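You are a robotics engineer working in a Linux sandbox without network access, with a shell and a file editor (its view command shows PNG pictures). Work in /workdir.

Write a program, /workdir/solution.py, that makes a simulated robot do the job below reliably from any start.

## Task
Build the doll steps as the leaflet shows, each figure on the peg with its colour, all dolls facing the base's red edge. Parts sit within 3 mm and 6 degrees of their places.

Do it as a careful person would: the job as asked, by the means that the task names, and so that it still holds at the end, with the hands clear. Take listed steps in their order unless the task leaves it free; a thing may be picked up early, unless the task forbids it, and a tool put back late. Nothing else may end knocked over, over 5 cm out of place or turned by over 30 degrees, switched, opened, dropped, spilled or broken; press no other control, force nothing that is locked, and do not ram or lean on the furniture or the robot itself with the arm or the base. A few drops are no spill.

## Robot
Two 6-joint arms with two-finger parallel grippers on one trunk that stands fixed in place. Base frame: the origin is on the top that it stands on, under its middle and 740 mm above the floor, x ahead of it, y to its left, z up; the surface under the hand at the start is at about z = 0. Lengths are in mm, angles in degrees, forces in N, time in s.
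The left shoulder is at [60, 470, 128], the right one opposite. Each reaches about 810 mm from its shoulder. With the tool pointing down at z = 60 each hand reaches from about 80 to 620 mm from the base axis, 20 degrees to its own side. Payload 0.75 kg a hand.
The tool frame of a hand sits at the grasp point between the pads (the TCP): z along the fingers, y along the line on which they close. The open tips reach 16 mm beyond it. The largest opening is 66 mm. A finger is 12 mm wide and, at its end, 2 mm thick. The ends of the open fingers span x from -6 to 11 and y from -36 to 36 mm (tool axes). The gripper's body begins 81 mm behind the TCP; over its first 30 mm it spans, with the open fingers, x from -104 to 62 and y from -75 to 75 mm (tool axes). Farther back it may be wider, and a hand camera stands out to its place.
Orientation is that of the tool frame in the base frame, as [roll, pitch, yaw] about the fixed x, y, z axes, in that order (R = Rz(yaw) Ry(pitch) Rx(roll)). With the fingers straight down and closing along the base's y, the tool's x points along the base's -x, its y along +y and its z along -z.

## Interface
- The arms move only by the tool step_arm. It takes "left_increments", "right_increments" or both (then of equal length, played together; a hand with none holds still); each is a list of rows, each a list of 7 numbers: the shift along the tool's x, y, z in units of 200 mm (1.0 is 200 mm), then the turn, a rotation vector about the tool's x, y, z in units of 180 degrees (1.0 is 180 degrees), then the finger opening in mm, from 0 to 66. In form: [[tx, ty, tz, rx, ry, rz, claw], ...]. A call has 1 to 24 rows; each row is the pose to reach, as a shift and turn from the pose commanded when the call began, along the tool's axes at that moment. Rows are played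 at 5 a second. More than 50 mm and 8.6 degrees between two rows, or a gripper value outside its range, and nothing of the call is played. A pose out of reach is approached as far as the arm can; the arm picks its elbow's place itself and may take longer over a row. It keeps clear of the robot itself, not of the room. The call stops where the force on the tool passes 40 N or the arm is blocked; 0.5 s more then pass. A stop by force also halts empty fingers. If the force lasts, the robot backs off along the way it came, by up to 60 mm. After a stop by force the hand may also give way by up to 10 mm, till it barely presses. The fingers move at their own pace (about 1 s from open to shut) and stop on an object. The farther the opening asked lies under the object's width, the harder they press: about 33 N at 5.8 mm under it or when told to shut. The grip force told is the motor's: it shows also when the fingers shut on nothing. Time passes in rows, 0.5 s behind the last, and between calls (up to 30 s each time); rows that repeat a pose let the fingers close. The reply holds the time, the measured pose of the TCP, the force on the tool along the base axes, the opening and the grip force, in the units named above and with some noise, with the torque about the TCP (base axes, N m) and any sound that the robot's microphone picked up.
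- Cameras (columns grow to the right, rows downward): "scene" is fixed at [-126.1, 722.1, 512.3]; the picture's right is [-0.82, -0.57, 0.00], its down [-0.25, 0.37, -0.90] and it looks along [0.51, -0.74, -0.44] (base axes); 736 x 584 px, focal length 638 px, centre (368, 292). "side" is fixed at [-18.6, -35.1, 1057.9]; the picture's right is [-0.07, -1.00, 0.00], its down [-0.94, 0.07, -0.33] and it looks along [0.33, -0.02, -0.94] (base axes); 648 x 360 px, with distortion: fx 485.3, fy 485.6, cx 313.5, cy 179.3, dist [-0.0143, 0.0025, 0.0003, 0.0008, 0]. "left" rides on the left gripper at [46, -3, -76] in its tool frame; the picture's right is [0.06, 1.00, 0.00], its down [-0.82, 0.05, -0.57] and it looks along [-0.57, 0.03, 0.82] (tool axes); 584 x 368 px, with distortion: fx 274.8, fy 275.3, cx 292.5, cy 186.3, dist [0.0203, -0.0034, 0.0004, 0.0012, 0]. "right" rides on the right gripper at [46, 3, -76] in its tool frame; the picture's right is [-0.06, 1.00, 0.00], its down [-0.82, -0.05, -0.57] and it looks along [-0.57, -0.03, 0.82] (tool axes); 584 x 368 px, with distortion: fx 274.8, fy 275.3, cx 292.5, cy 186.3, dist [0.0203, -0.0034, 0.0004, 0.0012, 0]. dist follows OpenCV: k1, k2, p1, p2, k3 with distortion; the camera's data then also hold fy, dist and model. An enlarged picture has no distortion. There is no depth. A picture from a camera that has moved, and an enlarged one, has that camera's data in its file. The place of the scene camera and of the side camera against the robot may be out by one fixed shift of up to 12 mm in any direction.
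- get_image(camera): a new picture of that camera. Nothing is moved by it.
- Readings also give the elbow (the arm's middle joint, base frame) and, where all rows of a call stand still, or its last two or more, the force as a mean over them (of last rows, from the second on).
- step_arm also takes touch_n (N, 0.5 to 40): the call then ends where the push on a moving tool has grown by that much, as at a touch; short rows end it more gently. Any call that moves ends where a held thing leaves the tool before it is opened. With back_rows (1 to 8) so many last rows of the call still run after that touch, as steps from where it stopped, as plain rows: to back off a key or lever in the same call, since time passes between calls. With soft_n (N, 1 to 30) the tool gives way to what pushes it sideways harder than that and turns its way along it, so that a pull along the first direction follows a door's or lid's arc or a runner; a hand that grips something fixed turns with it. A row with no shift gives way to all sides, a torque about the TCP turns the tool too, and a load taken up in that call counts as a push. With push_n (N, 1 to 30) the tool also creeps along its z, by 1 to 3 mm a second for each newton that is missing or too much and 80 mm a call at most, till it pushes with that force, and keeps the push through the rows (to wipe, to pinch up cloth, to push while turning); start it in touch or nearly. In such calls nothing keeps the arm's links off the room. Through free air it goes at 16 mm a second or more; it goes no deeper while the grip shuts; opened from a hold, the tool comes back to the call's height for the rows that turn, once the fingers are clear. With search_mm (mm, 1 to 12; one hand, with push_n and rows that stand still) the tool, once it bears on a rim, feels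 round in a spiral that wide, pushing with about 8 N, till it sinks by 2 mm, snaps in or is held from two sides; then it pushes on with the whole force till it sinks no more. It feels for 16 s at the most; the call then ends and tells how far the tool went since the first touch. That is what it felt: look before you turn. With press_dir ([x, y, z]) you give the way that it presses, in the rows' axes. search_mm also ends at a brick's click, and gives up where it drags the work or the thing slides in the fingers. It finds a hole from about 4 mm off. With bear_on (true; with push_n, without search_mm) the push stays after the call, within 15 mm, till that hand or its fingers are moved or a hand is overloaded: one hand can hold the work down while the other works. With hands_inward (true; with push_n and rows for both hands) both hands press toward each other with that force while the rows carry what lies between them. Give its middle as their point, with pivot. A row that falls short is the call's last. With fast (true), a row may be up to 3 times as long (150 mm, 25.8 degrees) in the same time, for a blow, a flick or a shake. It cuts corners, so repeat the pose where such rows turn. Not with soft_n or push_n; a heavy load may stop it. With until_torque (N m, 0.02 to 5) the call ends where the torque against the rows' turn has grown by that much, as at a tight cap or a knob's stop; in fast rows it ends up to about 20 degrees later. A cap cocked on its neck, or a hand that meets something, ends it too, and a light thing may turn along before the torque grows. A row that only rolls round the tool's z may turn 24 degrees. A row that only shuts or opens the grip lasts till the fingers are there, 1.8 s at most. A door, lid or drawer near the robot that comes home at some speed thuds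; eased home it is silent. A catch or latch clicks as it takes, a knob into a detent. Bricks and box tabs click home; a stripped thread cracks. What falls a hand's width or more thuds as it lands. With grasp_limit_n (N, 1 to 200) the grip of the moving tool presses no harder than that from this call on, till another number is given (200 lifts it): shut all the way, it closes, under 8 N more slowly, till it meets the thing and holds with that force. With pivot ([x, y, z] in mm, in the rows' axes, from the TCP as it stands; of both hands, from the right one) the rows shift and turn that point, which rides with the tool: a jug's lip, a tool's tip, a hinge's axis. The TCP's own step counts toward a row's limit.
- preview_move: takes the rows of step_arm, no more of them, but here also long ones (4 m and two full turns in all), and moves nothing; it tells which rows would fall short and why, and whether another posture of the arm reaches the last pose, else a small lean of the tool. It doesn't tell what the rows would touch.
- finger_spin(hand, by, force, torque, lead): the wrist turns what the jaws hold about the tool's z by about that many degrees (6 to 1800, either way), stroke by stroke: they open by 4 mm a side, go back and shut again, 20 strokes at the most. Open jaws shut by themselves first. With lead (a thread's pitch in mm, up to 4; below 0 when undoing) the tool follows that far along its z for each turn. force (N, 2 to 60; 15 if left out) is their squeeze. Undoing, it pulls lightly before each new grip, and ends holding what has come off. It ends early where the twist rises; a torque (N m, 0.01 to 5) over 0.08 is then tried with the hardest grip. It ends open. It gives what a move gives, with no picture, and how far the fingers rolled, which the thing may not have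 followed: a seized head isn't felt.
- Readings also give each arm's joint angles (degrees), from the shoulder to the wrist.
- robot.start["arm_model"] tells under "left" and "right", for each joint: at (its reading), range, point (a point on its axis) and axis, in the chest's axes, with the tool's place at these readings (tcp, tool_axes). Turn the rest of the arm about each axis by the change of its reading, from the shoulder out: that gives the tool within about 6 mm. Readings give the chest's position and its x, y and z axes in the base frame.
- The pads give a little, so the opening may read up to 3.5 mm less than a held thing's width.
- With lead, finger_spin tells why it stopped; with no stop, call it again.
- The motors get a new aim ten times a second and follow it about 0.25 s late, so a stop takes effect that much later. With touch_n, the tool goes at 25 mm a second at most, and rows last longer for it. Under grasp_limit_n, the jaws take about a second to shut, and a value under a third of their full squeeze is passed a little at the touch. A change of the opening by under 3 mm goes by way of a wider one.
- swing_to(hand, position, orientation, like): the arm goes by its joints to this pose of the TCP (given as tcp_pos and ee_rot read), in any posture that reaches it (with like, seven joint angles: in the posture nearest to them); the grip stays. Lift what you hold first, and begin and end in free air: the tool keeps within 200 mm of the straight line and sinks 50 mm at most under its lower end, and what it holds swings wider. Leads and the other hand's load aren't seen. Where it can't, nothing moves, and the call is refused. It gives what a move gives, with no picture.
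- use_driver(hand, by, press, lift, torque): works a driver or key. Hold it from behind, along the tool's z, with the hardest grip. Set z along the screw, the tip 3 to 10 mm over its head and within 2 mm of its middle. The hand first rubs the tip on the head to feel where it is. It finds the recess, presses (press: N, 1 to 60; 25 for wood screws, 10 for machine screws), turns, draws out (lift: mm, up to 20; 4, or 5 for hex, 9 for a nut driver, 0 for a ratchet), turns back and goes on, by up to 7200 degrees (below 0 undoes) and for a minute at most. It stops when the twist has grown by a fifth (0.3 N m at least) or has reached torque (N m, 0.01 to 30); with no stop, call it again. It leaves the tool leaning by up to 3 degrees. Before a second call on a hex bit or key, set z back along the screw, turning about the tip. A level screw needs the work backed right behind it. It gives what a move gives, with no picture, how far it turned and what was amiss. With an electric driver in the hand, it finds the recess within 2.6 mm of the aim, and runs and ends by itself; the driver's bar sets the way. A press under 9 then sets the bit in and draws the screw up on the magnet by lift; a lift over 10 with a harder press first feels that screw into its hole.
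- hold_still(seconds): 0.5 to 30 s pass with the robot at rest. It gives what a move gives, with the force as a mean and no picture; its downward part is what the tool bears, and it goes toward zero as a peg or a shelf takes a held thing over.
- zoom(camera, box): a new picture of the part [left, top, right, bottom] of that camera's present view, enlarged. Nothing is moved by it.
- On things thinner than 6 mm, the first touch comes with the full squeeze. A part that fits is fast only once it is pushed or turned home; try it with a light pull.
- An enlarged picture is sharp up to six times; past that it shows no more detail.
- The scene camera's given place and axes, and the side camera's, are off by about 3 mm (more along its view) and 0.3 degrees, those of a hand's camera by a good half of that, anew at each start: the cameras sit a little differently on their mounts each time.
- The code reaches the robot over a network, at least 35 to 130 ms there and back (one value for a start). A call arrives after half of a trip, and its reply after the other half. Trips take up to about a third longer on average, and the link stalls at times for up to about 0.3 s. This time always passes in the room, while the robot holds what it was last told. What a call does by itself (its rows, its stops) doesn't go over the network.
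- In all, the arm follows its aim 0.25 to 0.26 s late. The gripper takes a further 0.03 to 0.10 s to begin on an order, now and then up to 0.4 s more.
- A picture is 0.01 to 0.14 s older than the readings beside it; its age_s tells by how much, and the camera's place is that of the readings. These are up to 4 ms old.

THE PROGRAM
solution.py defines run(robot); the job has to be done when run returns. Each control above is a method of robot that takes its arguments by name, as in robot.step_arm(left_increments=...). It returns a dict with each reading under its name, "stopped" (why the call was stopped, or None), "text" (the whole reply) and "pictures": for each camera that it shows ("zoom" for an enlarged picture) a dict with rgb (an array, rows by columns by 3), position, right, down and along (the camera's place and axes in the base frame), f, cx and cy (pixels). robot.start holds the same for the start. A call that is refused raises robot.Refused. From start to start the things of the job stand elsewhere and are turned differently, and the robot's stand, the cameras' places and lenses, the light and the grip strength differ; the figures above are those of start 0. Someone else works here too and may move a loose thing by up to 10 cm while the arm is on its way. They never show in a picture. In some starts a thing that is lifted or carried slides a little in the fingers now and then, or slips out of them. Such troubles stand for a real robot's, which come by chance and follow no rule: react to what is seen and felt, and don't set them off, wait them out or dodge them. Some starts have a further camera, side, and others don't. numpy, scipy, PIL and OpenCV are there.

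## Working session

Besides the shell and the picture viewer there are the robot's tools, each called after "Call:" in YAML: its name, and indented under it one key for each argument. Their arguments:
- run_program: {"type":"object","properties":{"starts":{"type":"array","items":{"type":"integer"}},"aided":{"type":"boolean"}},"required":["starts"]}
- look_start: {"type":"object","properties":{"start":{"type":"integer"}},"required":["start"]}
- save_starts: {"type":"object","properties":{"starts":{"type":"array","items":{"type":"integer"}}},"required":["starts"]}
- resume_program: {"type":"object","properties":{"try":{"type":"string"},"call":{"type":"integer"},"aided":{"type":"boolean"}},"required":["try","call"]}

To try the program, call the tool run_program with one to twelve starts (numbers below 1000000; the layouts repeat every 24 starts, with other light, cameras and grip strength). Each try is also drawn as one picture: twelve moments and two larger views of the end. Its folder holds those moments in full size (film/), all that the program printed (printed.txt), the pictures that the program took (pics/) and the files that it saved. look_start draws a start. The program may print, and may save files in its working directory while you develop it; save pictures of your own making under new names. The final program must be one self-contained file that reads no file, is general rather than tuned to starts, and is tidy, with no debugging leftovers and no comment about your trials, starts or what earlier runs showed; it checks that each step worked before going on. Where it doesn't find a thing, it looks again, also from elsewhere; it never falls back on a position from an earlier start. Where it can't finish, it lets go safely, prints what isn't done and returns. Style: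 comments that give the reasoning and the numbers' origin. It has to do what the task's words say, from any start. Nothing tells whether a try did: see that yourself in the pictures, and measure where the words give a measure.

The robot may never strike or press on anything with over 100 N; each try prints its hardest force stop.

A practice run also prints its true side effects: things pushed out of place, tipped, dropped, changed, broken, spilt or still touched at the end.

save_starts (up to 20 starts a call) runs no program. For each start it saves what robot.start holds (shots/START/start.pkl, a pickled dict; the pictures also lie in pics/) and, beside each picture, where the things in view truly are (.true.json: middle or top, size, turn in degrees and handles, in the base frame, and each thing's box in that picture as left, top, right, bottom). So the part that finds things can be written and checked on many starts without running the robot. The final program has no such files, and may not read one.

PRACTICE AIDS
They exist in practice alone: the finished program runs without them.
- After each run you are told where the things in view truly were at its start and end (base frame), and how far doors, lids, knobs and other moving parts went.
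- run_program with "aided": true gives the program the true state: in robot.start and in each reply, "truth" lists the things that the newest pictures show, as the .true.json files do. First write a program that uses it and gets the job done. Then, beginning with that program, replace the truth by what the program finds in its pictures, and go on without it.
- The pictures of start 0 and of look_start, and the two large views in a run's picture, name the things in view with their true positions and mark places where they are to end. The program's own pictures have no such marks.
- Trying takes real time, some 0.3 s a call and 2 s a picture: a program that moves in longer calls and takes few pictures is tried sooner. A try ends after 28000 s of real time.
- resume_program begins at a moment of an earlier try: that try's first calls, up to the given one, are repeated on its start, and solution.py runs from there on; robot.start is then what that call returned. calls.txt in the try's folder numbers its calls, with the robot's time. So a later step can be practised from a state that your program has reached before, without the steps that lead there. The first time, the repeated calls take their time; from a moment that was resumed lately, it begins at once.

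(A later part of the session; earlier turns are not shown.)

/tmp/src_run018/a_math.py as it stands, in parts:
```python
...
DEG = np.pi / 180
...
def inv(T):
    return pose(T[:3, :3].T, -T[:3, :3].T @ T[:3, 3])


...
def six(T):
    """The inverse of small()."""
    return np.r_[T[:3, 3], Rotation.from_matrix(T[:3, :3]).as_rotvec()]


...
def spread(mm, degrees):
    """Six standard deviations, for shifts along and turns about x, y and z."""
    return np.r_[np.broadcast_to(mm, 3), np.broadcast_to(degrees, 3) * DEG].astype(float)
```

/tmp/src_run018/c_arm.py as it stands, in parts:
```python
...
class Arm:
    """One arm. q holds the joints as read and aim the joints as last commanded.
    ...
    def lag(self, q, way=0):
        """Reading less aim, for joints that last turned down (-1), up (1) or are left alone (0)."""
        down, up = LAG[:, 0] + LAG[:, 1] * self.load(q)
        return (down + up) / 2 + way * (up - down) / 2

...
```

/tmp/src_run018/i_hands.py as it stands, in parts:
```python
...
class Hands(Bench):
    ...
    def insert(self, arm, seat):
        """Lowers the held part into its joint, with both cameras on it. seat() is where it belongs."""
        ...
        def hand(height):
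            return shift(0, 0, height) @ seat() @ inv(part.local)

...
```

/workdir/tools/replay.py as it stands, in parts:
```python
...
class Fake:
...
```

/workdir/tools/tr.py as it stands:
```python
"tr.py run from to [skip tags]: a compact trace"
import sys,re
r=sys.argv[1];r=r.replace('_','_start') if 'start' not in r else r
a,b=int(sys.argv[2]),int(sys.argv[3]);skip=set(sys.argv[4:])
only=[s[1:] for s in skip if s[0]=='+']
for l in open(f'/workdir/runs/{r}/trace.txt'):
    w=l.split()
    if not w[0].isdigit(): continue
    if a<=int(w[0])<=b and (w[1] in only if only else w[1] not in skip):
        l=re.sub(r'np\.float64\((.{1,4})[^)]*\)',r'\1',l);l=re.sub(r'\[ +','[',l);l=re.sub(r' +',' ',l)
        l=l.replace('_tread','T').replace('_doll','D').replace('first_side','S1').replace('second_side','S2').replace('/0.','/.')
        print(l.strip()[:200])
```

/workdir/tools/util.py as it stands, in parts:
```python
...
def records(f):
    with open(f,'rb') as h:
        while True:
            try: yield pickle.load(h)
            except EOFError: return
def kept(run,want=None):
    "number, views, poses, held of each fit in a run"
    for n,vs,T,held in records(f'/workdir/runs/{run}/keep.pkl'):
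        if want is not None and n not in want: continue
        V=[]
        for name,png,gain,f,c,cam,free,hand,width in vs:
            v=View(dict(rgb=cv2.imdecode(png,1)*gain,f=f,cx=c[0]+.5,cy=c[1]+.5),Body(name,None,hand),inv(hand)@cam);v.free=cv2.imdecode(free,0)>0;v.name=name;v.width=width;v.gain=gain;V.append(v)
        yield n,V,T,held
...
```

```bash
cd /workdir; python3 tools/tr.py 018_10 385 440 line settle | cut -c1-170; echo; python3 tools/tr.py 018_10 640 905 settle | cut -c1-190
```

```text
390 fit #64 r 0.74 tray:48/.71 S1:11/.18 greenT:60/.52 arch:52/.83 base:55/.93 redD:71/.92
401 fit #65 r 0.80 tray:69/.88 S2:8/.00 greenT:70/.49 redT:52/.85 arch:50/.84 base:103/.95 redD:65/.95
401 face right 60 [30, 230, 0.83]
406 fit #66 r 0.90 tray:57/.96 base:69/.97
406 face right 0 [30, 230, 0.83]
410 fit #67 r 0.52 tray:7/.86 S1:31/.61
411 found orange doll [556.4 -31.23 20.94] 76.95 0.94 0.57
411 face right 15 [30, 230, 1.0]
413 fit #68 r 0.67 tray:74/.99 S1:32/.62 orangeD:55/.38
413 fit #69 r 0.84 tray:74/.99 S1:32/.62 orangeD:61/.90
414 fit #70 r 0.84 tray:73/1.00 S1:32/.62 orangeD:57/.89
415 fit #71 r 0.89 tray:25/1.00 orangeD:163/.93
415 facing orange doll -159.72 15.85 0.34
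415 TROUBLE orange doll no hand reaches the orange doll
419 face right 15 [30, 180, 1.0]
421 fit #72 r 0.85 tray:12/1.00 orangeD:78/.94
422 fit #73 r 0.85 orangeD:185/.89
422 facing orange doll 20.22 16.87 0.24
422 face right 0 [30, 230, 0.83]
425 fit #74 r 0.42 S1:35/.54
425 face right 60 [30, 230, 0.83]
429 fit #75 r 0.87 tray:57/.96 base:90/.91
430 found orange doll [563.21 -33.56 14.61] 89.92 0.89 0.52
430 face right 75 [30, 140, 1.0]
434 fit #76 r 0.78 tray:52/.94 arch:8/.50 base:120/.97 orangeD:86/.52
435 fit #77 r 0.72 orangeD:221/.76
435 facing orange doll -176.15 4.31 0.41
436 TROUBLE orange doll no hand reaches the orange doll

643 fit #103 r 0.92 tray:84/.95 S1:127/.93 greenT:35/.91 redT:45/1.00 arch:36/.92 base:42/.98
644 line right [-0.03 -0.09 -0.64] [0.04 0.12 -0.12 -0.13 0.18 -0.1 ] [-1.4 -6.3 -0.7]
646 line right [0.24 -0.17 -0.99] [-0.03 0.26 -0.35 0.06 0.45 0.06] [-1.5 -7.2 -0.1]
647 fit #104 r 0.88 tray:48/.94 S1:157/.89 greenT:32/.91 redT:42/.95 arch:35/.77 base:31/1.00
647 at grasp [0.45 -0.33 0.9 0.11 0.23 0.26]
652 width 8.00
656 line right [-0.93 -0.17 -3.12] [0.06 0.34 -0.12 0.11 0.25 -0.05] [0.2 -0.2 -3.5]
658 fit #105 r 0.80 tray:44/1.00 S1:77/.94 arch:22/.00 base:36/1.00
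660 face left -60 [50, 210, 1.0]
664 fit #106 rl 0.63 tray:112/.54 S1:214/.77 arch:22/.00 base:393/.64
664 err first side [0.32 -1.36 39.68 -0.61 0.34 -0.4 ]
667 line right [-0.05 0.47 -0.75] [-0.03 0.32 -0.5 0.21 0.46 -0.12] [0.8 -0.6 3.8]
670 fit #107 rl 0.59 tray:108/.65 S1:264/.76 arch:35/.00 base:309/.50
670 err first side [0.61 -1.08 15.69 -0.53 -0.34 -0.17]
679 fit #108 rl 0.62 tray:117/.68 S1:264/.73 arch:32/.00 base:295/.58
679 err first side [-0.65 0.22 16.12 -0.51 0.96 0.29]
699 fit #109 rl 0.58 tray:118/.65 S1:264/.74 arch:25/.00 base:302/.49
699 err first side [-0.8 0.81 15.37 0.08 0.57 0.23]
719 entered [-1.39 2.29 15.25 1.11 0.16 0.07] [-2.4 -9.2 10.6]
724 line right [0.6 4.17 16.31] [-0.04 -1.21 -0.49 0.2 -0.4 -0.26] [-1.8 -6.2 13.7]
727 fit #110 rl 0.63 tray:120/.65 S1:199/.64 arch:21/.00 base:258/.69
727 err first side [-1.83 5.9 15.98 -0.1 0.54 -0.02]
727 BLOCKED
730 line right [0.06 -0.3 -2.65] [0.07 0.22 0.08 -0.33 -0.03 0.42] [0.8 0.3 -3.4]
733 line right [0.01 0.85 -0.07] [0.08 0.14 -0.19 -0.24 -0.01 0.1 ] [0.5 1.4 7.4]
736 fit #111 rl 0.63 tray:109/.61 S1:268/.82 arch:21/.00 base:327/.54
736 err first side [-0.78 0.59 15.97 -0.32 0.18 -0.08]
754 fit #112 rl 0.64 tray:108/.60 S1:262/.81 arch:14/.00 base:317/.56
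754 err first side [-0.6 0.55 15.95 -0.32 0.61 -0.04]
777 fit #113 rl 0.59 tray:113/.58 S1:261/.70 arch:16/.00 base:320/.54
777 err first side [2.1 0.99 13.96 -0.42 -0.76 -0.72]
796 entered [-0.82 2.8 15.71 1.6 0.23 0.25] [-2.5 -9.3 11.7]
800 line right [0.34 3.41 17.22] [0.12 -1.42 -0.25 -0.48 -0.4 0.21] [-2.7 -9.7 16. ]
802 fit #114 rl 0.66 tray:113/.58 S1:240/.81 arch:12/.00 base:277/.62
802 err first side [-1.71 3.23 15.71 -0.21 0.88 0.66]
802 BLOCKED
805 line right [-0.32 -0.3 -3.24] [0.09 0.23 0.19 -0.31 -0.16 0.46] [0.4 0.7 -3.6]
806 line right [-1.27 1.17 -0.35] [0.16 0.07 0.04 -0.16 -0.35 0.25] [0.7 2.7 7.4]
810 fit #115 rl 0.69 tray:133/.54 S1:230/.80 arch:10/.00 base:288/.72
810 err first side [-2.17 0.77 15.94 -0.23 0.31 0.12]
827 fit #116 rl 0.61 tray:130/.49 S1:270/.77 base:323/.54
827 err first side [-1. 0.41 15.7 -0.06 0.35 -0.13]
841 fit #117 rl 0.63 tray:131/.52 S1:274/.82 base:324/.53
841 err first side [-0.55 0.91 15.68 -0.13 0.46 0.04]
849 entered [-0.84 3.17 15.32 1.08 0.21 0.17] [-2.5 -8. 10.7]
853 line right [0.78 4.43 16.22] [-0.01 -1.13 -0.58 -0.04 -0.35 -0.27] [-0.8 -3.9 15.3]
855 fit #118 rl 0.65 tray:129/.59 S1:243/.73 yellowT:7/.14 base:278/.64
855 err first side [-1.56 4.49 15.8 0.11 0.47 0.67]
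855 BLOCKED
858 line right [-1.16 0.3 -2.64] [0.09 0.27 -0.05 0.14 0.04 -0.15] [-0.8 1.3 -3.1]
859 line right [-0.23 0.62 -0.01] [0.08 0.03 0.06 -0.38 -0.26 0.45] [0.1 0.1 6.2]
862 fit #119 rl 0.63 tray:139/.50 S1:273/.82 yellowT:7/.14 base:332/.57
862 err first side [-0.85 -0.14 15.87 0.37 0.34 0.4 ]
885 fit #120 rl 0.62 tray:144/.58 S1:274/.78 yellowT:10/.40 base:367/.54
885 err first side [-0.54 0.94 15.84 0.33 -0.03 -0. ]
892 entered [-1.02 2.47 15.77 0.64 -0.25 -0.07] [-2.7 -7.5 11.3]
896 line right [0.4 4.47 16.64] [0.11 -1.13 -0.62 -0.58 -0.19 0.34] [-1. -0.5 16.1]
899 fit #121 rl 0.63 tray:141/.54 S1:254/.81 yellowT:17/.59 base:351/.56
899 err first side [-1.3 4.96 15.74 0.15 -0.12 0.07]
899 BLOCKED
902 line right [-0.38 -0.08 -2.7 ] [0.11 0.29 -0.05 -0.34 0.16 0.27] [0.6 2.2 -3. ]
902 TROUBLE first side the first side does not go in
```

```bash
cd /workdir; cat tools/show.py; python3 tools/show.py 3 1 018_10:106,108,110; python3 tools/tr.py 018_10 902 1190 settle line | cut -c1-150; python3 tools/tr.py 018_10 560 643 settle line | cut -c1-150
```

```text
"show.py cols scale run:n,n,n ..."
import sys;sys.path.insert(0,'/workdir/tools')
from util import *
ims=[];lab=[];sc=float(sys.argv[2])
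for a in sys.argv[3:]:
    r,ns=a.split(':');r=r.replace('_','_start') if 'start' not in r else r
    for n in ns.split(','):
        I=cv2.imread(f'/workdir/runs/{r}/fits/{int(n):04d}.jpg')
        for k in range(0,len(I),372): ims.append(cv2.resize(I[k:k+372],None,fx=sc,fy=sc,interpolation=cv2.INTER_AREA));lab.append(r.replace('start','')+' #'+n)
sheet(ims,int(sys.argv[1]),labels=lab)
902 TROUBLE first side the first side does not go in
906 aside first side [421.18 -145.7 18. ] -89.03 1.00
911 face left -45 [62, 210, 1.0]
918 fit #122 rl 0.64 tray:544/.69 S1:233/.73 S2:207/.52 base:159/.54
918 err first side [-0.38 -3.74 30.08 -2.35 0.18 0.1 ]
923 fit #123 rl 0.79 tray:388/.79 S1:307/.79 S2:163/.66 base:179/.94
923 err first side [-0.72 -0.86 15.37 0.61 0.02 -0.23]
931 fit #124 rl 0.76 tray:390/.74 S1:313/.76 S2:182/.70 base:190/.93
931 err first side [-1.31 1.04 14.83 0.47 0.49 0.23]
934 fit #125 rl 0.75 tray:388/.74 S1:313/.73 S2:169/.67 base:190/.93
934 err first side [-1.22 0.51 13.95 0.39 0.76 0.06]
937 entered [0.44 -0.69 3.59 -0.31 -0.04 0.03] [-1.1 -2.2 0. ]
943 fit #126 rl 0.76 tray:309/.73 S1:271/.81 S2:202/.64 base:190/.92
943 err first side [-0.54 0.54 0.21 0.32 0.26 -0.2 ]
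950 fit #127 lr 0.86 tray:303/.81 S1:263/.88 S2:154/.82 base:183/.98
950 face right -75 [0, 260, 1.0]
956 fit #128 r 0.84 tray:210/.83 S1:108/.91 S2:105/.87
956 check first side [295.55 -101.18 -11.61 0.31 -0.23 -60.46] 0.00
956 take first side right [0. 15. 55. -115.23 115.23 22.4 ] 0.00
961 fit #129 r 0.84 tray:200/.89 S1:130/.79 S2:76/.83 base:21/1.00
965 fit #130 r 0.67 tray:110/.72 S1:165/.81 S2:59/.32
965 at grasp [-0.3 -0.08 0.48 0.02 -0.01 -0.1 ]
968 width 8.00
973 fit #131 r 0.82 tray:180/.87 S1:68/.85 S2:91/.78
973 detour left 22 3
985 face left -60 [50, 210, 1.0]
985 detour left 22 3
995 fit #132 rl 0.59 tray:106/.59 S1:219/.61 arch:30/.00 base:336/.65
995 err first side [0.01 -0.34 32.2 0.02 -0.42 0.17]
1000 fit #133 rl 0.79 tray:112/.79 S1:255/.78 arch:40/.00 base:265/.94
1000 err first side [-0.7 0.39 10.08 -0.26 0.96 0.42]
1010 fit #134 rl 0.77 tray:115/.83 S1:234/.75 arch:37/.00 base:309/.89
1010 err first side [0.35 0.34 14.37 0.42 0.26 -0.2 ]
1024 fit #135 rl 0.78 tray:117/.85 S1:267/.77 arch:33/.00 base:308/.87
1024 err first side [-0.44 1.27 13.29 1.01 0.22 0.18]
1027 entered [-0.15 2.3 8.1 0.91 0.04 0.42] [0.2 -0.6 4.3]
1033 fit #136 rl 0.68 tray:124/.84 S1:217/.71 arch:37/.00 base:306/.71
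1033 err first side [0.61 3.86 3.98 3.4 -0.62 0.17]
1033 BLOCKED
1041 fit #137 rl 0.68 tray:143/.52 S1:235/.71 arch:44/.00 base:322/.85
1041 err first side [-0.03 0.4 14.39 0.48 0.81 0.29]
1050 fit #138 rl 0.77 tray:119/.82 S1:274/.78 arch:43/.00 base:305/.88
1050 err first side [-0.52 0.89 12.67 0.59 0.3 0.17]
1059 fit #139 rl 0.75 tray:118/.72 S1:277/.77 arch:42/.00 base:303/.86
1059 err first side [-1.18 0.37 14.02 0.58 0.71 0.13]
1071 entered [-0.57 0.33 8.56 0.32 -0.43 -0.05] [-1.3 -5.7 5.1]
1077 fit #140 rl 0.70 tray:124/.71 S1:210/.77 arch:43/.00 base:303/.76
1077 err first side [-0.08 3.72 4.23 3.62 -0.44 0.26]
1077 BLOCKED
1085 fit #141 rl 0.76 tray:141/.62 S1:264/.77 redT:6/.00 arch:27/.04 base:307/.93
1085 err first side [1.72 -1.57 10.8 -0.75 -0.06 -0.16]
1093 fit #142 rl 0.78 tray:142/.68 S1:250/.78 arch:36/.00 base:307/.94
1093 err first side [-0.84 0.89 13.74 1.15 0.22 -0.12]
1103 fit #143 rl 0.73 tray:144/.66 S1:279/.64 arch:33/.00 base:304/.96
1103 err first side [-2.44 2.38 15.15 0.46 1.22 0.97]
1113 entered [-1.09 1.1 6.96 0.54 -0.11 0.21] [-1.8 -4.4 4.4]
1119 fit #144 rl 0.74 tray:132/.82 S1:218/.71 arch:32/.00 base:300/.83
1119 err first side [-0.41 3.32 5.6 1.9 -0.87 0.11]
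1119 BLOCKED
1126 fit #145 rl 0.80 tray:142/.74 S1:259/.81 arch:31/.03 base:306/.94
1126 err first side [1.49 -0.37 11.81 0.43 -0.25 -0.62]
1135 fit #146 rl 0.81 tray:144/.80 S1:266/.78 arch:30/.03 base:306/.94
1135 err first side [-0.64 0.77 12.39 0.42 0.12 -0.23]
1145 fit #147 rl 0.80 tray:145/.68 S1:260/.82 arch:26/.04 base:305/.95
1145 err first side [-0.22 0.93 12. 0.84 -0.01 0.16]
1155 entered [-0.04 -0.32 2.85 -0.15 -0.14 0.02] [1.3 2.6 2.2]
1160 fit #148 rl 0.70 tray:143/.73 S1:196/.71 redT:11/.00 arch:14/.00 base:315/.76
1160 err first side [-0.12 -0.04 -0.24 0.34 -0.11 -0.13]
1166 fit #149 lr 0.82 tray:93/.83 S1:163/.85 S2:13/.31 greenT:39/.82 redT:35/.94 arch:34/.68 base:189/.87
1166 check first side [-0.05 0.37 -0.19 0.5 1.94 -0.34] 0.00
1166 check second side [97.48 -151.4 -12.01 0. 0. -60.9 ] 0.00
1166 take second side right [0. 15. 55. -115.23 115.23 22.4 ] 0.00
1172 fit #150 r 0.86 tray:242/.92 S2:129/.81
1176 fit #151 r 0.90 tray:162/.96 S2:164/.90
1176 at grasp [-0. 0.05 0.44 -0.04 -0.03 0.06]
1179 width 8.40
1184 fit #152 r 0.85 tray:234/.87 S2:78/.88
1188 face left -15 [62, 170, 1.0]
1189 detour left 11 3
564 fit #93 lr 0.81 tray:137/.88 S1:159/.86 S2:15/.20 greenT:30/.90 redT:38/.95 arch:31/.77 base:200/.78
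564 check first side [0.09 1.02 0.58 0.95 0.54 0.1 ] 0.00
564 check first side [0.09 1.02 0.58 0.95 0.54 0.1 ] 0.00
564 take first side right [0. 15. 55. -115.23 115.23 22.4 ] 0.00
567 fit #94 r 0.92 tray:86/.99 S1:128/.93 greenT:37/.89 redT:45/.98 arch:37/.92 base:39/.95
572 fit #95 r 0.90 tray:48/.94 S1:168/.92 greenT:28/.86 redT:39/.97 arch:40/.88 base:29/1.00
573 at grasp [-0.15 -0.31 0.54 -0.09 -0.12 -0.24]
576 width 8.00
581 fit #96 r 0.81 tray:46/.98 S1:80/.90 arch:18/.00 base:44/1.00
583 face left -60 [50, 210, 1.0]
587 fit #97 rl 0.62 tray:113/.50 S1:218/.72 arch:20/.00 base:389/.64
587 err first side [0.75 -1.47 39.92 -0.36 0.16 -0.26]
593 fit #98 rl 0.73 tray:115/.70 S1:276/.65 arch:36/.00 base:259/.95
593 err first side [-2.89 0.33 10.35 0.37 1.57 0.95]
600 fit #99 rl 0.79 tray:120/.82 S1:273/.79 arch:33/.00 base:266/.92
600 err first side [0.35 -0.39 12.93 -0.15 -0.13 -0.25]
610 fit #100 rl 0.79 tray:121/.83 S1:259/.80 arch:31/.00 base:267/.90
610 err first side [-0.88 1.16 14.16 0.8 0.39 -0.13]
623 entered [-0.79 0.37 4.5 -0. 0.18 0.19] [-0.2 -1.3 1.1]
630 fit #101 rl 0.69 tray:124/.78 S1:213/.74 arch:36/.00 base:288/.73
630 err first side [0.15 1.56 0.45 0.4 -0.52 -0.11]
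639 fit #102 lr 0.80 tray:146/.82 S1:159/.82 S2:20/.20 greenT:29/.93 redT:29/.97 arch:31/.87 base:201/.84
639 check first side [-0.01 1.16 0.6 0.91 0.4 0.09] 0.00
639 check first side [-0.01 1.16 0.6 0.91 0.4 0.09] 0.00
639 take first side right [0. 15. 55. -115.23 115.23 22.4 ] 0.00
643 fit #103 r 0.92 tray:84/.95 S1:127/.93 greenT:35/.91 redT:45/1.00 arch:36/.92 base:42/.98
```

View /workdir/view/a.png

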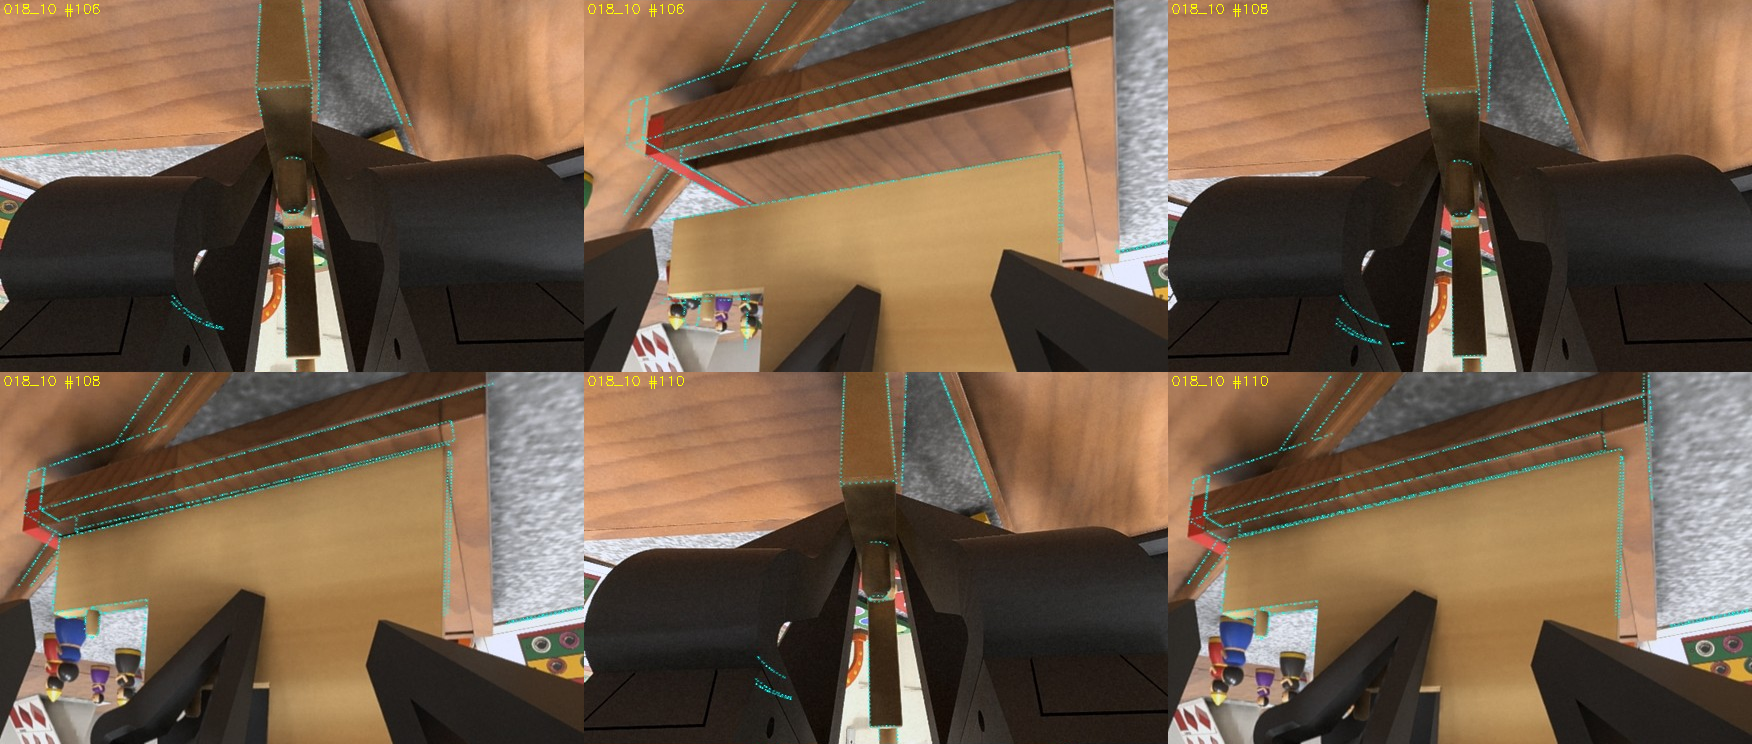

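```bash
cd /workdir; python3 tools/tr.py 018_10 470 565  | cut -c1-150;  python3 tools/tr.py 018_10 995 1080 | cut -c1-150
```

```text
471 line right [-2.74 0.06 0.67] [0.32 -0.11 0.01 -0.17 0.22 -1.11] [-1.8 -8.3 0.5]
473 fit #82 r 0.61 tray:26/.27 yellowT:11/1.00 redT:40/.93 arch:37/.00 base:92/.83
477 line right [-4.53 3.41 0.15] [0.57 0.15 -0.13 -0.39 -0.51 -0.83] [1.4 10.8 -0.5]
479 fit #83 r 0.60 tray:40/.75 greenT:54/.26 redT:29/.86 arch:46/.15 base:95/.93
484 line right [-0.21 -1.09 -1.95] [0.01 0.15 0.01 0.03 0.3 -0.19] [1.2 7.5 -1.3]
484 face right 45 [30, 260, 0.75]
487 fit #84 r 0.87 tray:181/.79 S1:23/.83 greenT:60/.97 yellowT:12/1.00 arch:71/.86 base:262/.93
487 base [308.34 31.11 18. ] -28.54
487 check first side [295.77 -101.81 -12. 0. 0. -60.44] 0.00
487 take first side right [0. 15. 55. -115.23 115.23 22.4 ] 0.00
492 fit #85 r 0.81 tray:201/.86 S1:130/.81 S2:76/.76 base:20/1.00
494 line right [-0.09 -0.43 -1.18] [0.04 -0.02 0.33 -0.29 -0.35 0.05] [1.1 1. 1.8]
494 settle 0 [-0.05 -0.37] -1.20
495 line right [1.1 1.26 -0.01] [0.06 0.2 -0.26 -0.22 -0.1 0.27] [-3.9 -3.9 0.2]
496 fit #86 r 0.72 tray:108/.81 S1:154/.84 S2:55/.33
496 settle 0 [2.48 1.89] -0.70
497 settle 1 [0.78 -0.59] -0.80
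497 at grasp [-0.35 -0.69 0.97 0.08 -0.28 0.03]
501 width 8.00
504 line right [-0.41 0.37 -1.78] [0.12 0.42 -0.37 -0.06 0.54 0.17] [-0.2 0.7 -4.2]
505 fit #87 r 0.82 tray:180/.88 S1:62/.84 S2:89/.76
510 face left -60 [50, 210, 1.0]
510 detour left 22 3
518 fit #88 rl 0.58 tray:106/.58 S1:219/.62 arch:30/.00 base:340/.62
518 err first side [-1.01 -1.25 32.57 0.51 -0.34 0.26]
520 line right [0.48 -0.49 -1.98] [-0.02 0.31 -0.26 -0.1 0.4 0.1 ] [0.9 0.5 1.4]
523 fit #89 rl 0.76 tray:112/.72 S1:242/.75 arch:40/.00 base:266/.94
523 err first side [-0.85 0.39 10.29 -0.73 0.98 0.27]
523 settle 0 [-0.08 1.18 -0.78 1.56] -4.20
525 settle 1 [0.4 -0.28 0.89 -0.55] -7.10
526 settle 2 [-0.08 -0.71 -0.4 -0.53] -0.00
527 settle 3 [0.26 0.42 0.09 0.52] 1.70
528 settle 4 [-0.05 -0.96 -0.38 -0.78] -1.40
530 settle 5 [0.14 -0.6 -0.12 -0.46] -2.80
531 settle 6 [0.82 0.42 0.56 0.56] -1.50
532 settle 7 [-0.33 -1.37 -0.54 -1.25] -2.30
533 settle 8 [-0.11 -0.04 -0.08 -0.05] -1.90
535 fit #90 rl 0.77 tray:111/.70 S1:244/.76 arch:35/.00 base:280/.93
535 err first side [-0.56 1.15 12.44 0.6 0.57 0.07]
535 settle 0 [0.02 0.69 -0.14 0.77] -2.10
537 settle 1 [-0.06 -0.93 0.14 -1.04] -2.60
538 settle 2 [-0.35 0.29 -0.09 0.15] -0.90
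541 fit #91 rl 0.78 tray:108/.78 S1:233/.76 arch:37/.00 base:308/.91
541 err first side [-0.77 0.48 14.47 0.89 0.69 0.03]
541 settle 0 [-0.75 -0.93 -0.82 -0.9 ] -0.00
542 settle 1 [1.01 2.47 1.05 2.44] 1.40
543 settle 2 [-0.14 0.26 0.27 0.04] -0.80
546 entered [-0.66 -0.1 4.08 -0.21 0.19 0.23] [-1. -3.8 -0.2]
549 line right [-0.27 0.82 1.43] [-0.05 -0.1 -0.06 0.33 -0.14 -0.5 ] [-0.3 -1.1 10.8]
552 fit #92 rl 0.71 tray:107/.79 S1:187/.79 arch:42/.00 base:335/.75
552 err first side [0.68 0.67 0.14 0.6 -0.69 -0.02]
561 line right [-0.39 -0.38 -1.42] [-0.01 -0.1 0.45 0.1 -0.4 -0.1 ] [1.3 7.5 0.3]
564 fit #93 lr 0.81 tray:137/.88 S1:159/.86 S2:15/.20 greenT:30/.90 redT:38/.95 arch:31/.77 base:200/.78
564 check first side [0.09 1.02 0.58 0.95 0.54 0.1 ] 0.00
564 check first side [0.09 1.02 0.58 0.95 0.54 0.1 ] 0.00
564 take first side right [0. 15. 55. -115.23 115.23 22.4 ] 0.00
995 fit #132 rl 0.59 tray:106/.59 S1:219/.61 arch:30/.00 base:336/.65
995 err first side [0.01 -0.34 32.2 0.02 -0.42 0.17]
998 line right [1.11 -1.06 -2.45] [-0.07 0.1 0.25 -0.2 -0.11 0.07] [0.3 -0.4 1.4]
1000 fit #133 rl 0.79 tray:112/.79 S1:255/.78 arch:40/.00 base:265/.94
1000 err first side [-0.7 0.39 10.08 -0.26 0.96 0.42]
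1000 settle 0 [0.04 0.14 -1. 0.7 ] -4.40
1002 settle 1 [1.72 -1.41 3.32 -2.29] -4.70
1003 settle 2 [-0.5 0.46 -0.75 0.6 ] 0.20
1004 settle 3 [0.62 -0.5 0.35 -0.36] -2.30
1005 settle 4 [-0.3 -1.3 -0.16 -1.38] -3.00
1006 settle 5 [-0.17 -1.06 -0.03 -1.14] -2.30
1006 settle 6 [0.52 1.05 0.58 1.02] 1.80
1007 settle 7 [-0.06 -0.21 0.33 -0.42] -0.50
1010 fit #134 rl 0.77 tray:115/.83 S1:234/.75 arch:37/.00 base:309/.89
1010 err first side [0.35 0.34 14.37 0.42 0.26 -0.2 ]
1010 settle 0 [-0.01 -0.88 0.5 -1.16] -0.10
1011 settle 1 [-0.77 -0.94 -0.91 -0.87] -0.90
1012 settle 2 [-0. 0.34 -0.24 0.47] 0.30
1014 settle 3 [-0.12 -0.82 -0.28 -0.74] -2.10
1015 settle 4 [0.8 -0.29 0.72 -0.25] -1.50
1016 settle 5 [-0.6 -0.34 -0.59 -0.35] 0.20
1017 settle 6 [-0.64 -0.22 -0.87 -0.1 ] -0.30
1018 settle 7 [0.95 0.28 0.7 0.41] -0.60
1019 settle 8 [-0.92 -1.46 -0.99 -1.42] -3.10
1020 settle 9 [-1. -1.28 -1.01 -1.27] -2.20
1024 fit #135 rl 0.78 tray:117/.85 S1:267/.77 arch:33/.00 base:308/.87
1024 err first side [-0.44 1.27 13.29 1.01 0.22 0.18]
1024 settle 0 [0.17 -0.18 -0.28 0.06] -1.20
1027 entered [-0.15 2.3 8.1 0.91 0.04 0.42] [0.2 -0.6 4.3]
1030 line right [0.38 1.63 6.31] [0.01 -0.56 -0.01 -0.08 -0.37 -0.37] [-0.7 -2. 8.6]
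1033 fit #136 rl 0.68 tray:124/.84 S1:217/.71 arch:37/.00 base:306/.71
1033 err first side [0.61 3.86 3.98 3.4 -0.62 0.17]
1033 BLOCKED
1036 line right [-0.55 -0.14 -3.36] [0.13 0.33 0.01 -0.28 0.04 0.42] [0. 1.6 -3.9]
1038 line right [0.7 -0.59 -2.05] [-0.04 0.01 0.38 -0.14 -0.34 0.09] [-0.7 0.6 1.7]
1041 fit #137 rl 0.68 tray:143/.52 S1:235/.71 arch:44/.00 base:322/.85
1041 err first side [-0.03 0.4 14.39 0.48 0.81 0.29]
1041 settle 0 [0.29 -0.92 -0.42 -0.54] -0.10
1042 settle 1 [0.83 0.58 1.6 0.16] 1.50
1043 settle 2 [-1.07 -0.21 -0.96 -0.27] -0.40
1044 settle 3 [0.51 -1.09 -0.03 -0.8 ] -0.50
1045 settle 4 [0.87 0.92 0.5 1.11] 2.60
1046 settle 5 [-1.03 0.11 -1.14 0.17] -1.10
1047 settle 6 [-0.46 -0.85 -0.49 -0.84] -2.30
1048 settle 7 [0.05 -0.04 0. -0.02] -2.10
1050 fit #138 rl 0.77 tray:119/.82 S1:274/.78 arch:43/.00 base:305/.88
1050 err first side [-0.52 0.89 12.67 0.59 0.3 0.17]
1050 settle 0 [0.05 0.26 -0.37 0.49] -1.80
1051 settle 1 [0.36 0.61 0.67 0.44] -1.50
1052 settle 2 [-0.39 -0.3 -0.17 -0.42] -2.10
1053 settle 3 [-0.09 0.36 0.06 0.27] 1.90
1054 settle 4 [-0.73 1.43 -0.67 1.39] 1.10
1055 settle 5 [-1.1 -1.18 -0.96 -1.26] -3.40
1056 settle 6 [0.88 -1.47 1.13 -1.61] -3.10
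1057 settle 7 [-0.38 0.2 -0.71 0.38] -0.30
1059 fit #139 rl 0.75 tray:118/.72 S1:277/.77 arch:42/.00 base:303/.86
1059 err first side [-1.18 0.37 14.02 0.58 0.71 0.13]
1059 settle 0 [-0.89 -0.19 -1.21 -0.02] -0.50
1061 settle 1 [-0.59 1.02 -0.62 1.03] 1.20
1062 settle 2 [-0.8 -1.03 -0.92 -0.96] -1.10
1063 settle 3 [0.2 0.41 0.58 0.2 ] 1.80
1064 settle 4 [-1.04 -1.17 -0.48 -1.48] -4.60
1066 settle 5 [0.18 0.28 0.73 -0.03] -0.90
1067 settle 6 [-0.1 1.89 -0.31 2. ] 0.50
1068 settle 7 [-0.17 -0.28 0.05 -0.39] -1.20
1071 entered [-0.57 0.33 8.56 0.32 -0.43 -0.05] [-1.3 -5.7 5.1]
1074 line right [-0.6 2.27 6.22] [0.16 -0.52 -0.04 -0.22 -0.42 -0.28] [0.7 -0.1 8. ]
1077 fit #140 rl 0.70 tray:124/.71 S1:210/.77 arch:43/.00 base:303/.76
1077 err first side [-0.08 3.72 4.23 3.62 -0.44 0.26]
1077 BLOCKED
1080 line right [0.14 -1.05 -3.37] [0. 0.05 0.51 -0.14 -0.33 0.25] [0.2 0.6 -4. ]
```

```bash
cd /workdir/tools; cat > lag4.py <<'E'
"per start: residual lag by joint and way, after long moves and after nudges"
from util import *
from replay import Fake
rb=Fake(pickle.load(open('/workdir/shots/0/start.pkl','rb')))
A={n:Arm(rb,n) for n in('left','right')}
def load(run):
    D={'left':[],'right':[]};last={}
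    for name,aims,q,force,way,held in records(f'/workdir/runs/{run}/plays.pkl'):
        if name in last and abs(q-aims[-1]).max()<4*DEG: D[name].append((len(aims),last[name][0],last[name][1],aims[-1],q,way,held,force))
        last[name]=(q,aims[-1])
    return D
if __name__=='__main__':
  for run in sys.argv[1:]:
    D=load(run)
    for name in('right','left'):
        a=A[name];o=[]
        for j in range(3):
            for w in(-1,1):
                r=[(q-aim-a.lag(q,np.full(6,w)))[j]/DEG for n,q0,a0,aim,q,way,h,f in D[name] if n>1 and way[j]==w and w*(q-q0)[j]>1*DEG]
                s=[(q-aim-a.lag(q,np.full(6,w)))[j]/DEG for n,q0,a0,aim,q,way,h,f in D[name] if n==1 and way[j]==w and w*(q-q0)[j]>.03*DEG and abs(q-q0)[j]<1*DEG]
                o.append('%+.2f±%.2f|%+.2f±%.2f'%(np.median(r),np.std(r),np.median(s) if s else 0,np.std(s) if s else 0))
        print(run[4:],name[0],'  '.join(o))
E
python3 lag4.py 018_start{3,8,10,12,13,17,21}; cd ..; for s in 3 8 10 12 13 17 21; do echo $s $(grep -c " settle " runs/018_start$s/trace.txt) $(grep -c " settle 0" runs/018_start$s/trace.txt) $(grep -c " settle [5-9]" runs/018_start$s/trace.txt); done
```

```text
start3 r -0.01±0.15|-0.03±0.08  +0.07±0.13|+0.08±0.08  -0.02±0.11|+0.02±0.14  +0.05±0.14|+0.12±0.15  +0.01±0.31|-0.04±0.27  +0.04±0.19|+0.09±0.16
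start3 l +0.09±0.14|+0.01±0.12  +0.07±0.12|-0.06±0.08  -0.01±0.17|+0.18±0.22  +0.06±0.14|+0.10±0.09  -0.08±0.20|-0.17±0.17  +0.10±0.21|+0.20±0.23
start8 r +0.05±0.22|+0.04±0.10  +0.07±0.12|+0.03±0.14  +0.02±0.17|+0.10±0.17  +0.04±0.16|+0.10±0.12  +0.01±0.25|-0.07±0.21  -0.03±0.28|-0.01±0.31
start8 l +0.06±0.23|+0.03±0.11  -0.01±0.27|+0.11±0.18  -0.09±0.16|-0.10±0.12  +0.07±0.25|-0.04±0.12  +0.01±0.40|-0.01±0.15  +0.05±0.17|+0.04±0.12
start10 r -0.01±0.12|-0.00±0.12  +0.09±0.15|+0.04±0.10  +0.06±0.15|+0.10±0.20  +0.05±0.14|+0.04±0.15  +0.01±0.19|-0.04±0.22  +0.03±0.21|-0.01±0.29
start10 l -0.01±0.11|-0.01±0.08  +0.06±0.19|+0.02±0.08  -0.02±0.14|+0.03±0.23  +0.06±0.11|+0.12±0.17  -0.01±0.13|-0.10±0.22  +0.03±0.20|+0.07±0.23
start12 r +0.04±0.11|-0.02±0.09  +0.05±0.13|-0.01±0.11  +0.05±0.13|+0.10±0.18  +0.05±0.13|+0.09±0.10  -0.03±0.23|-0.00±0.21  +0.03±0.20|+0.17±0.20
start12 l +0.03±0.08|+0.12±0.03  -0.01±0.14|-0.11±0.00  +0.03±0.11|+0.06±0.17  +0.06±0.09|+0.23±0.00  +0.00±0.20|-0.01±0.25  -0.04±0.19|+0.01±0.19
start13 r -0.00±0.19|-0.01±0.07  +0.06±0.18|+0.04±0.13  -0.02±0.14|+0.09±0.15  +0.04±0.16|+0.04±0.18  -0.10±0.24|-0.11±0.24  +0.06±0.19|+0.13±0.20
start13 l +0.07±0.16|+0.08±0.07  -0.03±0.12|-0.06±0.08  -0.09±0.19|-0.01±0.26  +0.08±0.17|-0.06±0.24  +0.02±0.36|+0.27±0.39  -0.02±0.25|-0.05±0.31
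start17 r -0.02±0.22|-0.01±0.08  +0.06±0.13|+0.06±0.09  -0.05±0.18|+0.09±0.18  +0.05±0.19|+0.07±0.14  +0.03±0.28|-0.10±0.25  -0.00±0.28|+0.05±0.26
start17 l +0.02±0.13|+0.00±0.06  +0.08±0.23|+0.04±0.09  +0.03±0.16|+0.17±0.21  +0.01±0.15|+0.11±0.15  +0.06±0.29|+0.05±0.21  -0.03±0.16|+0.10±0.20
start21 r +0.01±0.16|-0.01±0.08  +0.05±0.13|+0.05±0.08  +0.01±0.13|+0.10±0.17  +0.02±0.15|+0.06±0.13  -0.04±0.26|-0.10±0.24  +0.02±0.19|+0.06±0.17
start21 l +0.01±0.14|+0.03±0.10  +0.08±0.28|-0.02±0.04  -0.01±0.13|+0.11±0.13  -0.02±0.12|+0.03±0.17  -0.04±0.26|-0.08±0.34  +0.07±0.19|+0.18±0.19
3 188 86 19
8 249 101 37
10 375 117 85
12 167 88 6
13 271 94 57
17 206 88 30
21 184 94 16
```

```bash
cd /workdir/tools; cat > /tmp/q7.py <<'E'
import sys;sys.path.insert(0,'/workdir/tools')
from util import *
K={n:(V,T) for n,V,T,h in kept('018_start10',set(range(87,112))|{132,133})}
ref=K[89]
for n in(88,89,90,92,97,98,99,106,107,108,110,132,133):
    V,T=K[n];v=V[1]
    print(n,v.name,six(inv(ref[0][1].hand.T)@v.hand.T)/spread(1,1),'base',six(inv(ref[1]['base'])@T['base'])/spread(1,1),'f',round(v.f))
E
python3 /tmp/q7.py; cd ..; python3 tools/show.py 2 1.4 018_10:88,89
```

```text
88 left [-5.57  3.1   6.89 -0.57 -0.59  0.49] base [-0.44 -0.08 -0.12  0.    0.   -0.01] f 514
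89 left [0. 0. 0. 0. 0. 0.] base [0. 0. 0. 0. 0. 0.] f 512
90 left [ 0.52 -0.48 -0.54 -0.27  0.44 -0.1 ] base [0.15 0.04 0.07 0.   0.   0.02] f 536
92 left [-0.2  -1.72 -0.24 -0.65  0.9  -0.21] base [ 0.38  0.21  0.13  0.    0.   -0.12] f 538
97 left [-7.68  4.8   5.1  -0.52 -1.1   0.47] base [-0.42  0.02 -0.03  0.    0.   -0.04] f 515
98 left [-4.41  0.39 -0.72 -0.18 -0.44 -0.14] base [-0.11  0.03  0.13  0.    0.   -0.  ] f 510
99 left [-5.65  0.1  -2.68 -0.4  -0.26 -0.33] base [0.03 0.13 0.12 0.   0.   0.03] f 529
106 left [-5.53  3.57  6.29 -0.88 -0.61  0.54] base [-0.61 -0.07 -0.08  0.    0.    0.05] f 516
107 left [-5.9   0.2   3.26  0.45 -0.63  0.78] base [-0.74 -0.03 -0.12  0.    0.    0.02] f 513
108 left [-3.72  3.02  0.36  1.1  -0.96  0.81] base [-0.77 -0.12 -0.16  0.    0.   -0.03] f 512
110 left [-1.32  4.12 -2.93  1.03 -0.49  0.73] base [-0.97 -0.44 -0.18  0.    0.   -0.01] f 512
132 left [-6.85  4.21  5.   -1.29 -0.52  0.52] base [-0.78  0.2  -0.15  0.    0.    0.02] f 514
133 left [-3.04  0.67  0.02 -0.77 -0.    0.01] base [-0.29  0.32 -0.02  0.    0.    0.03] f 518
```

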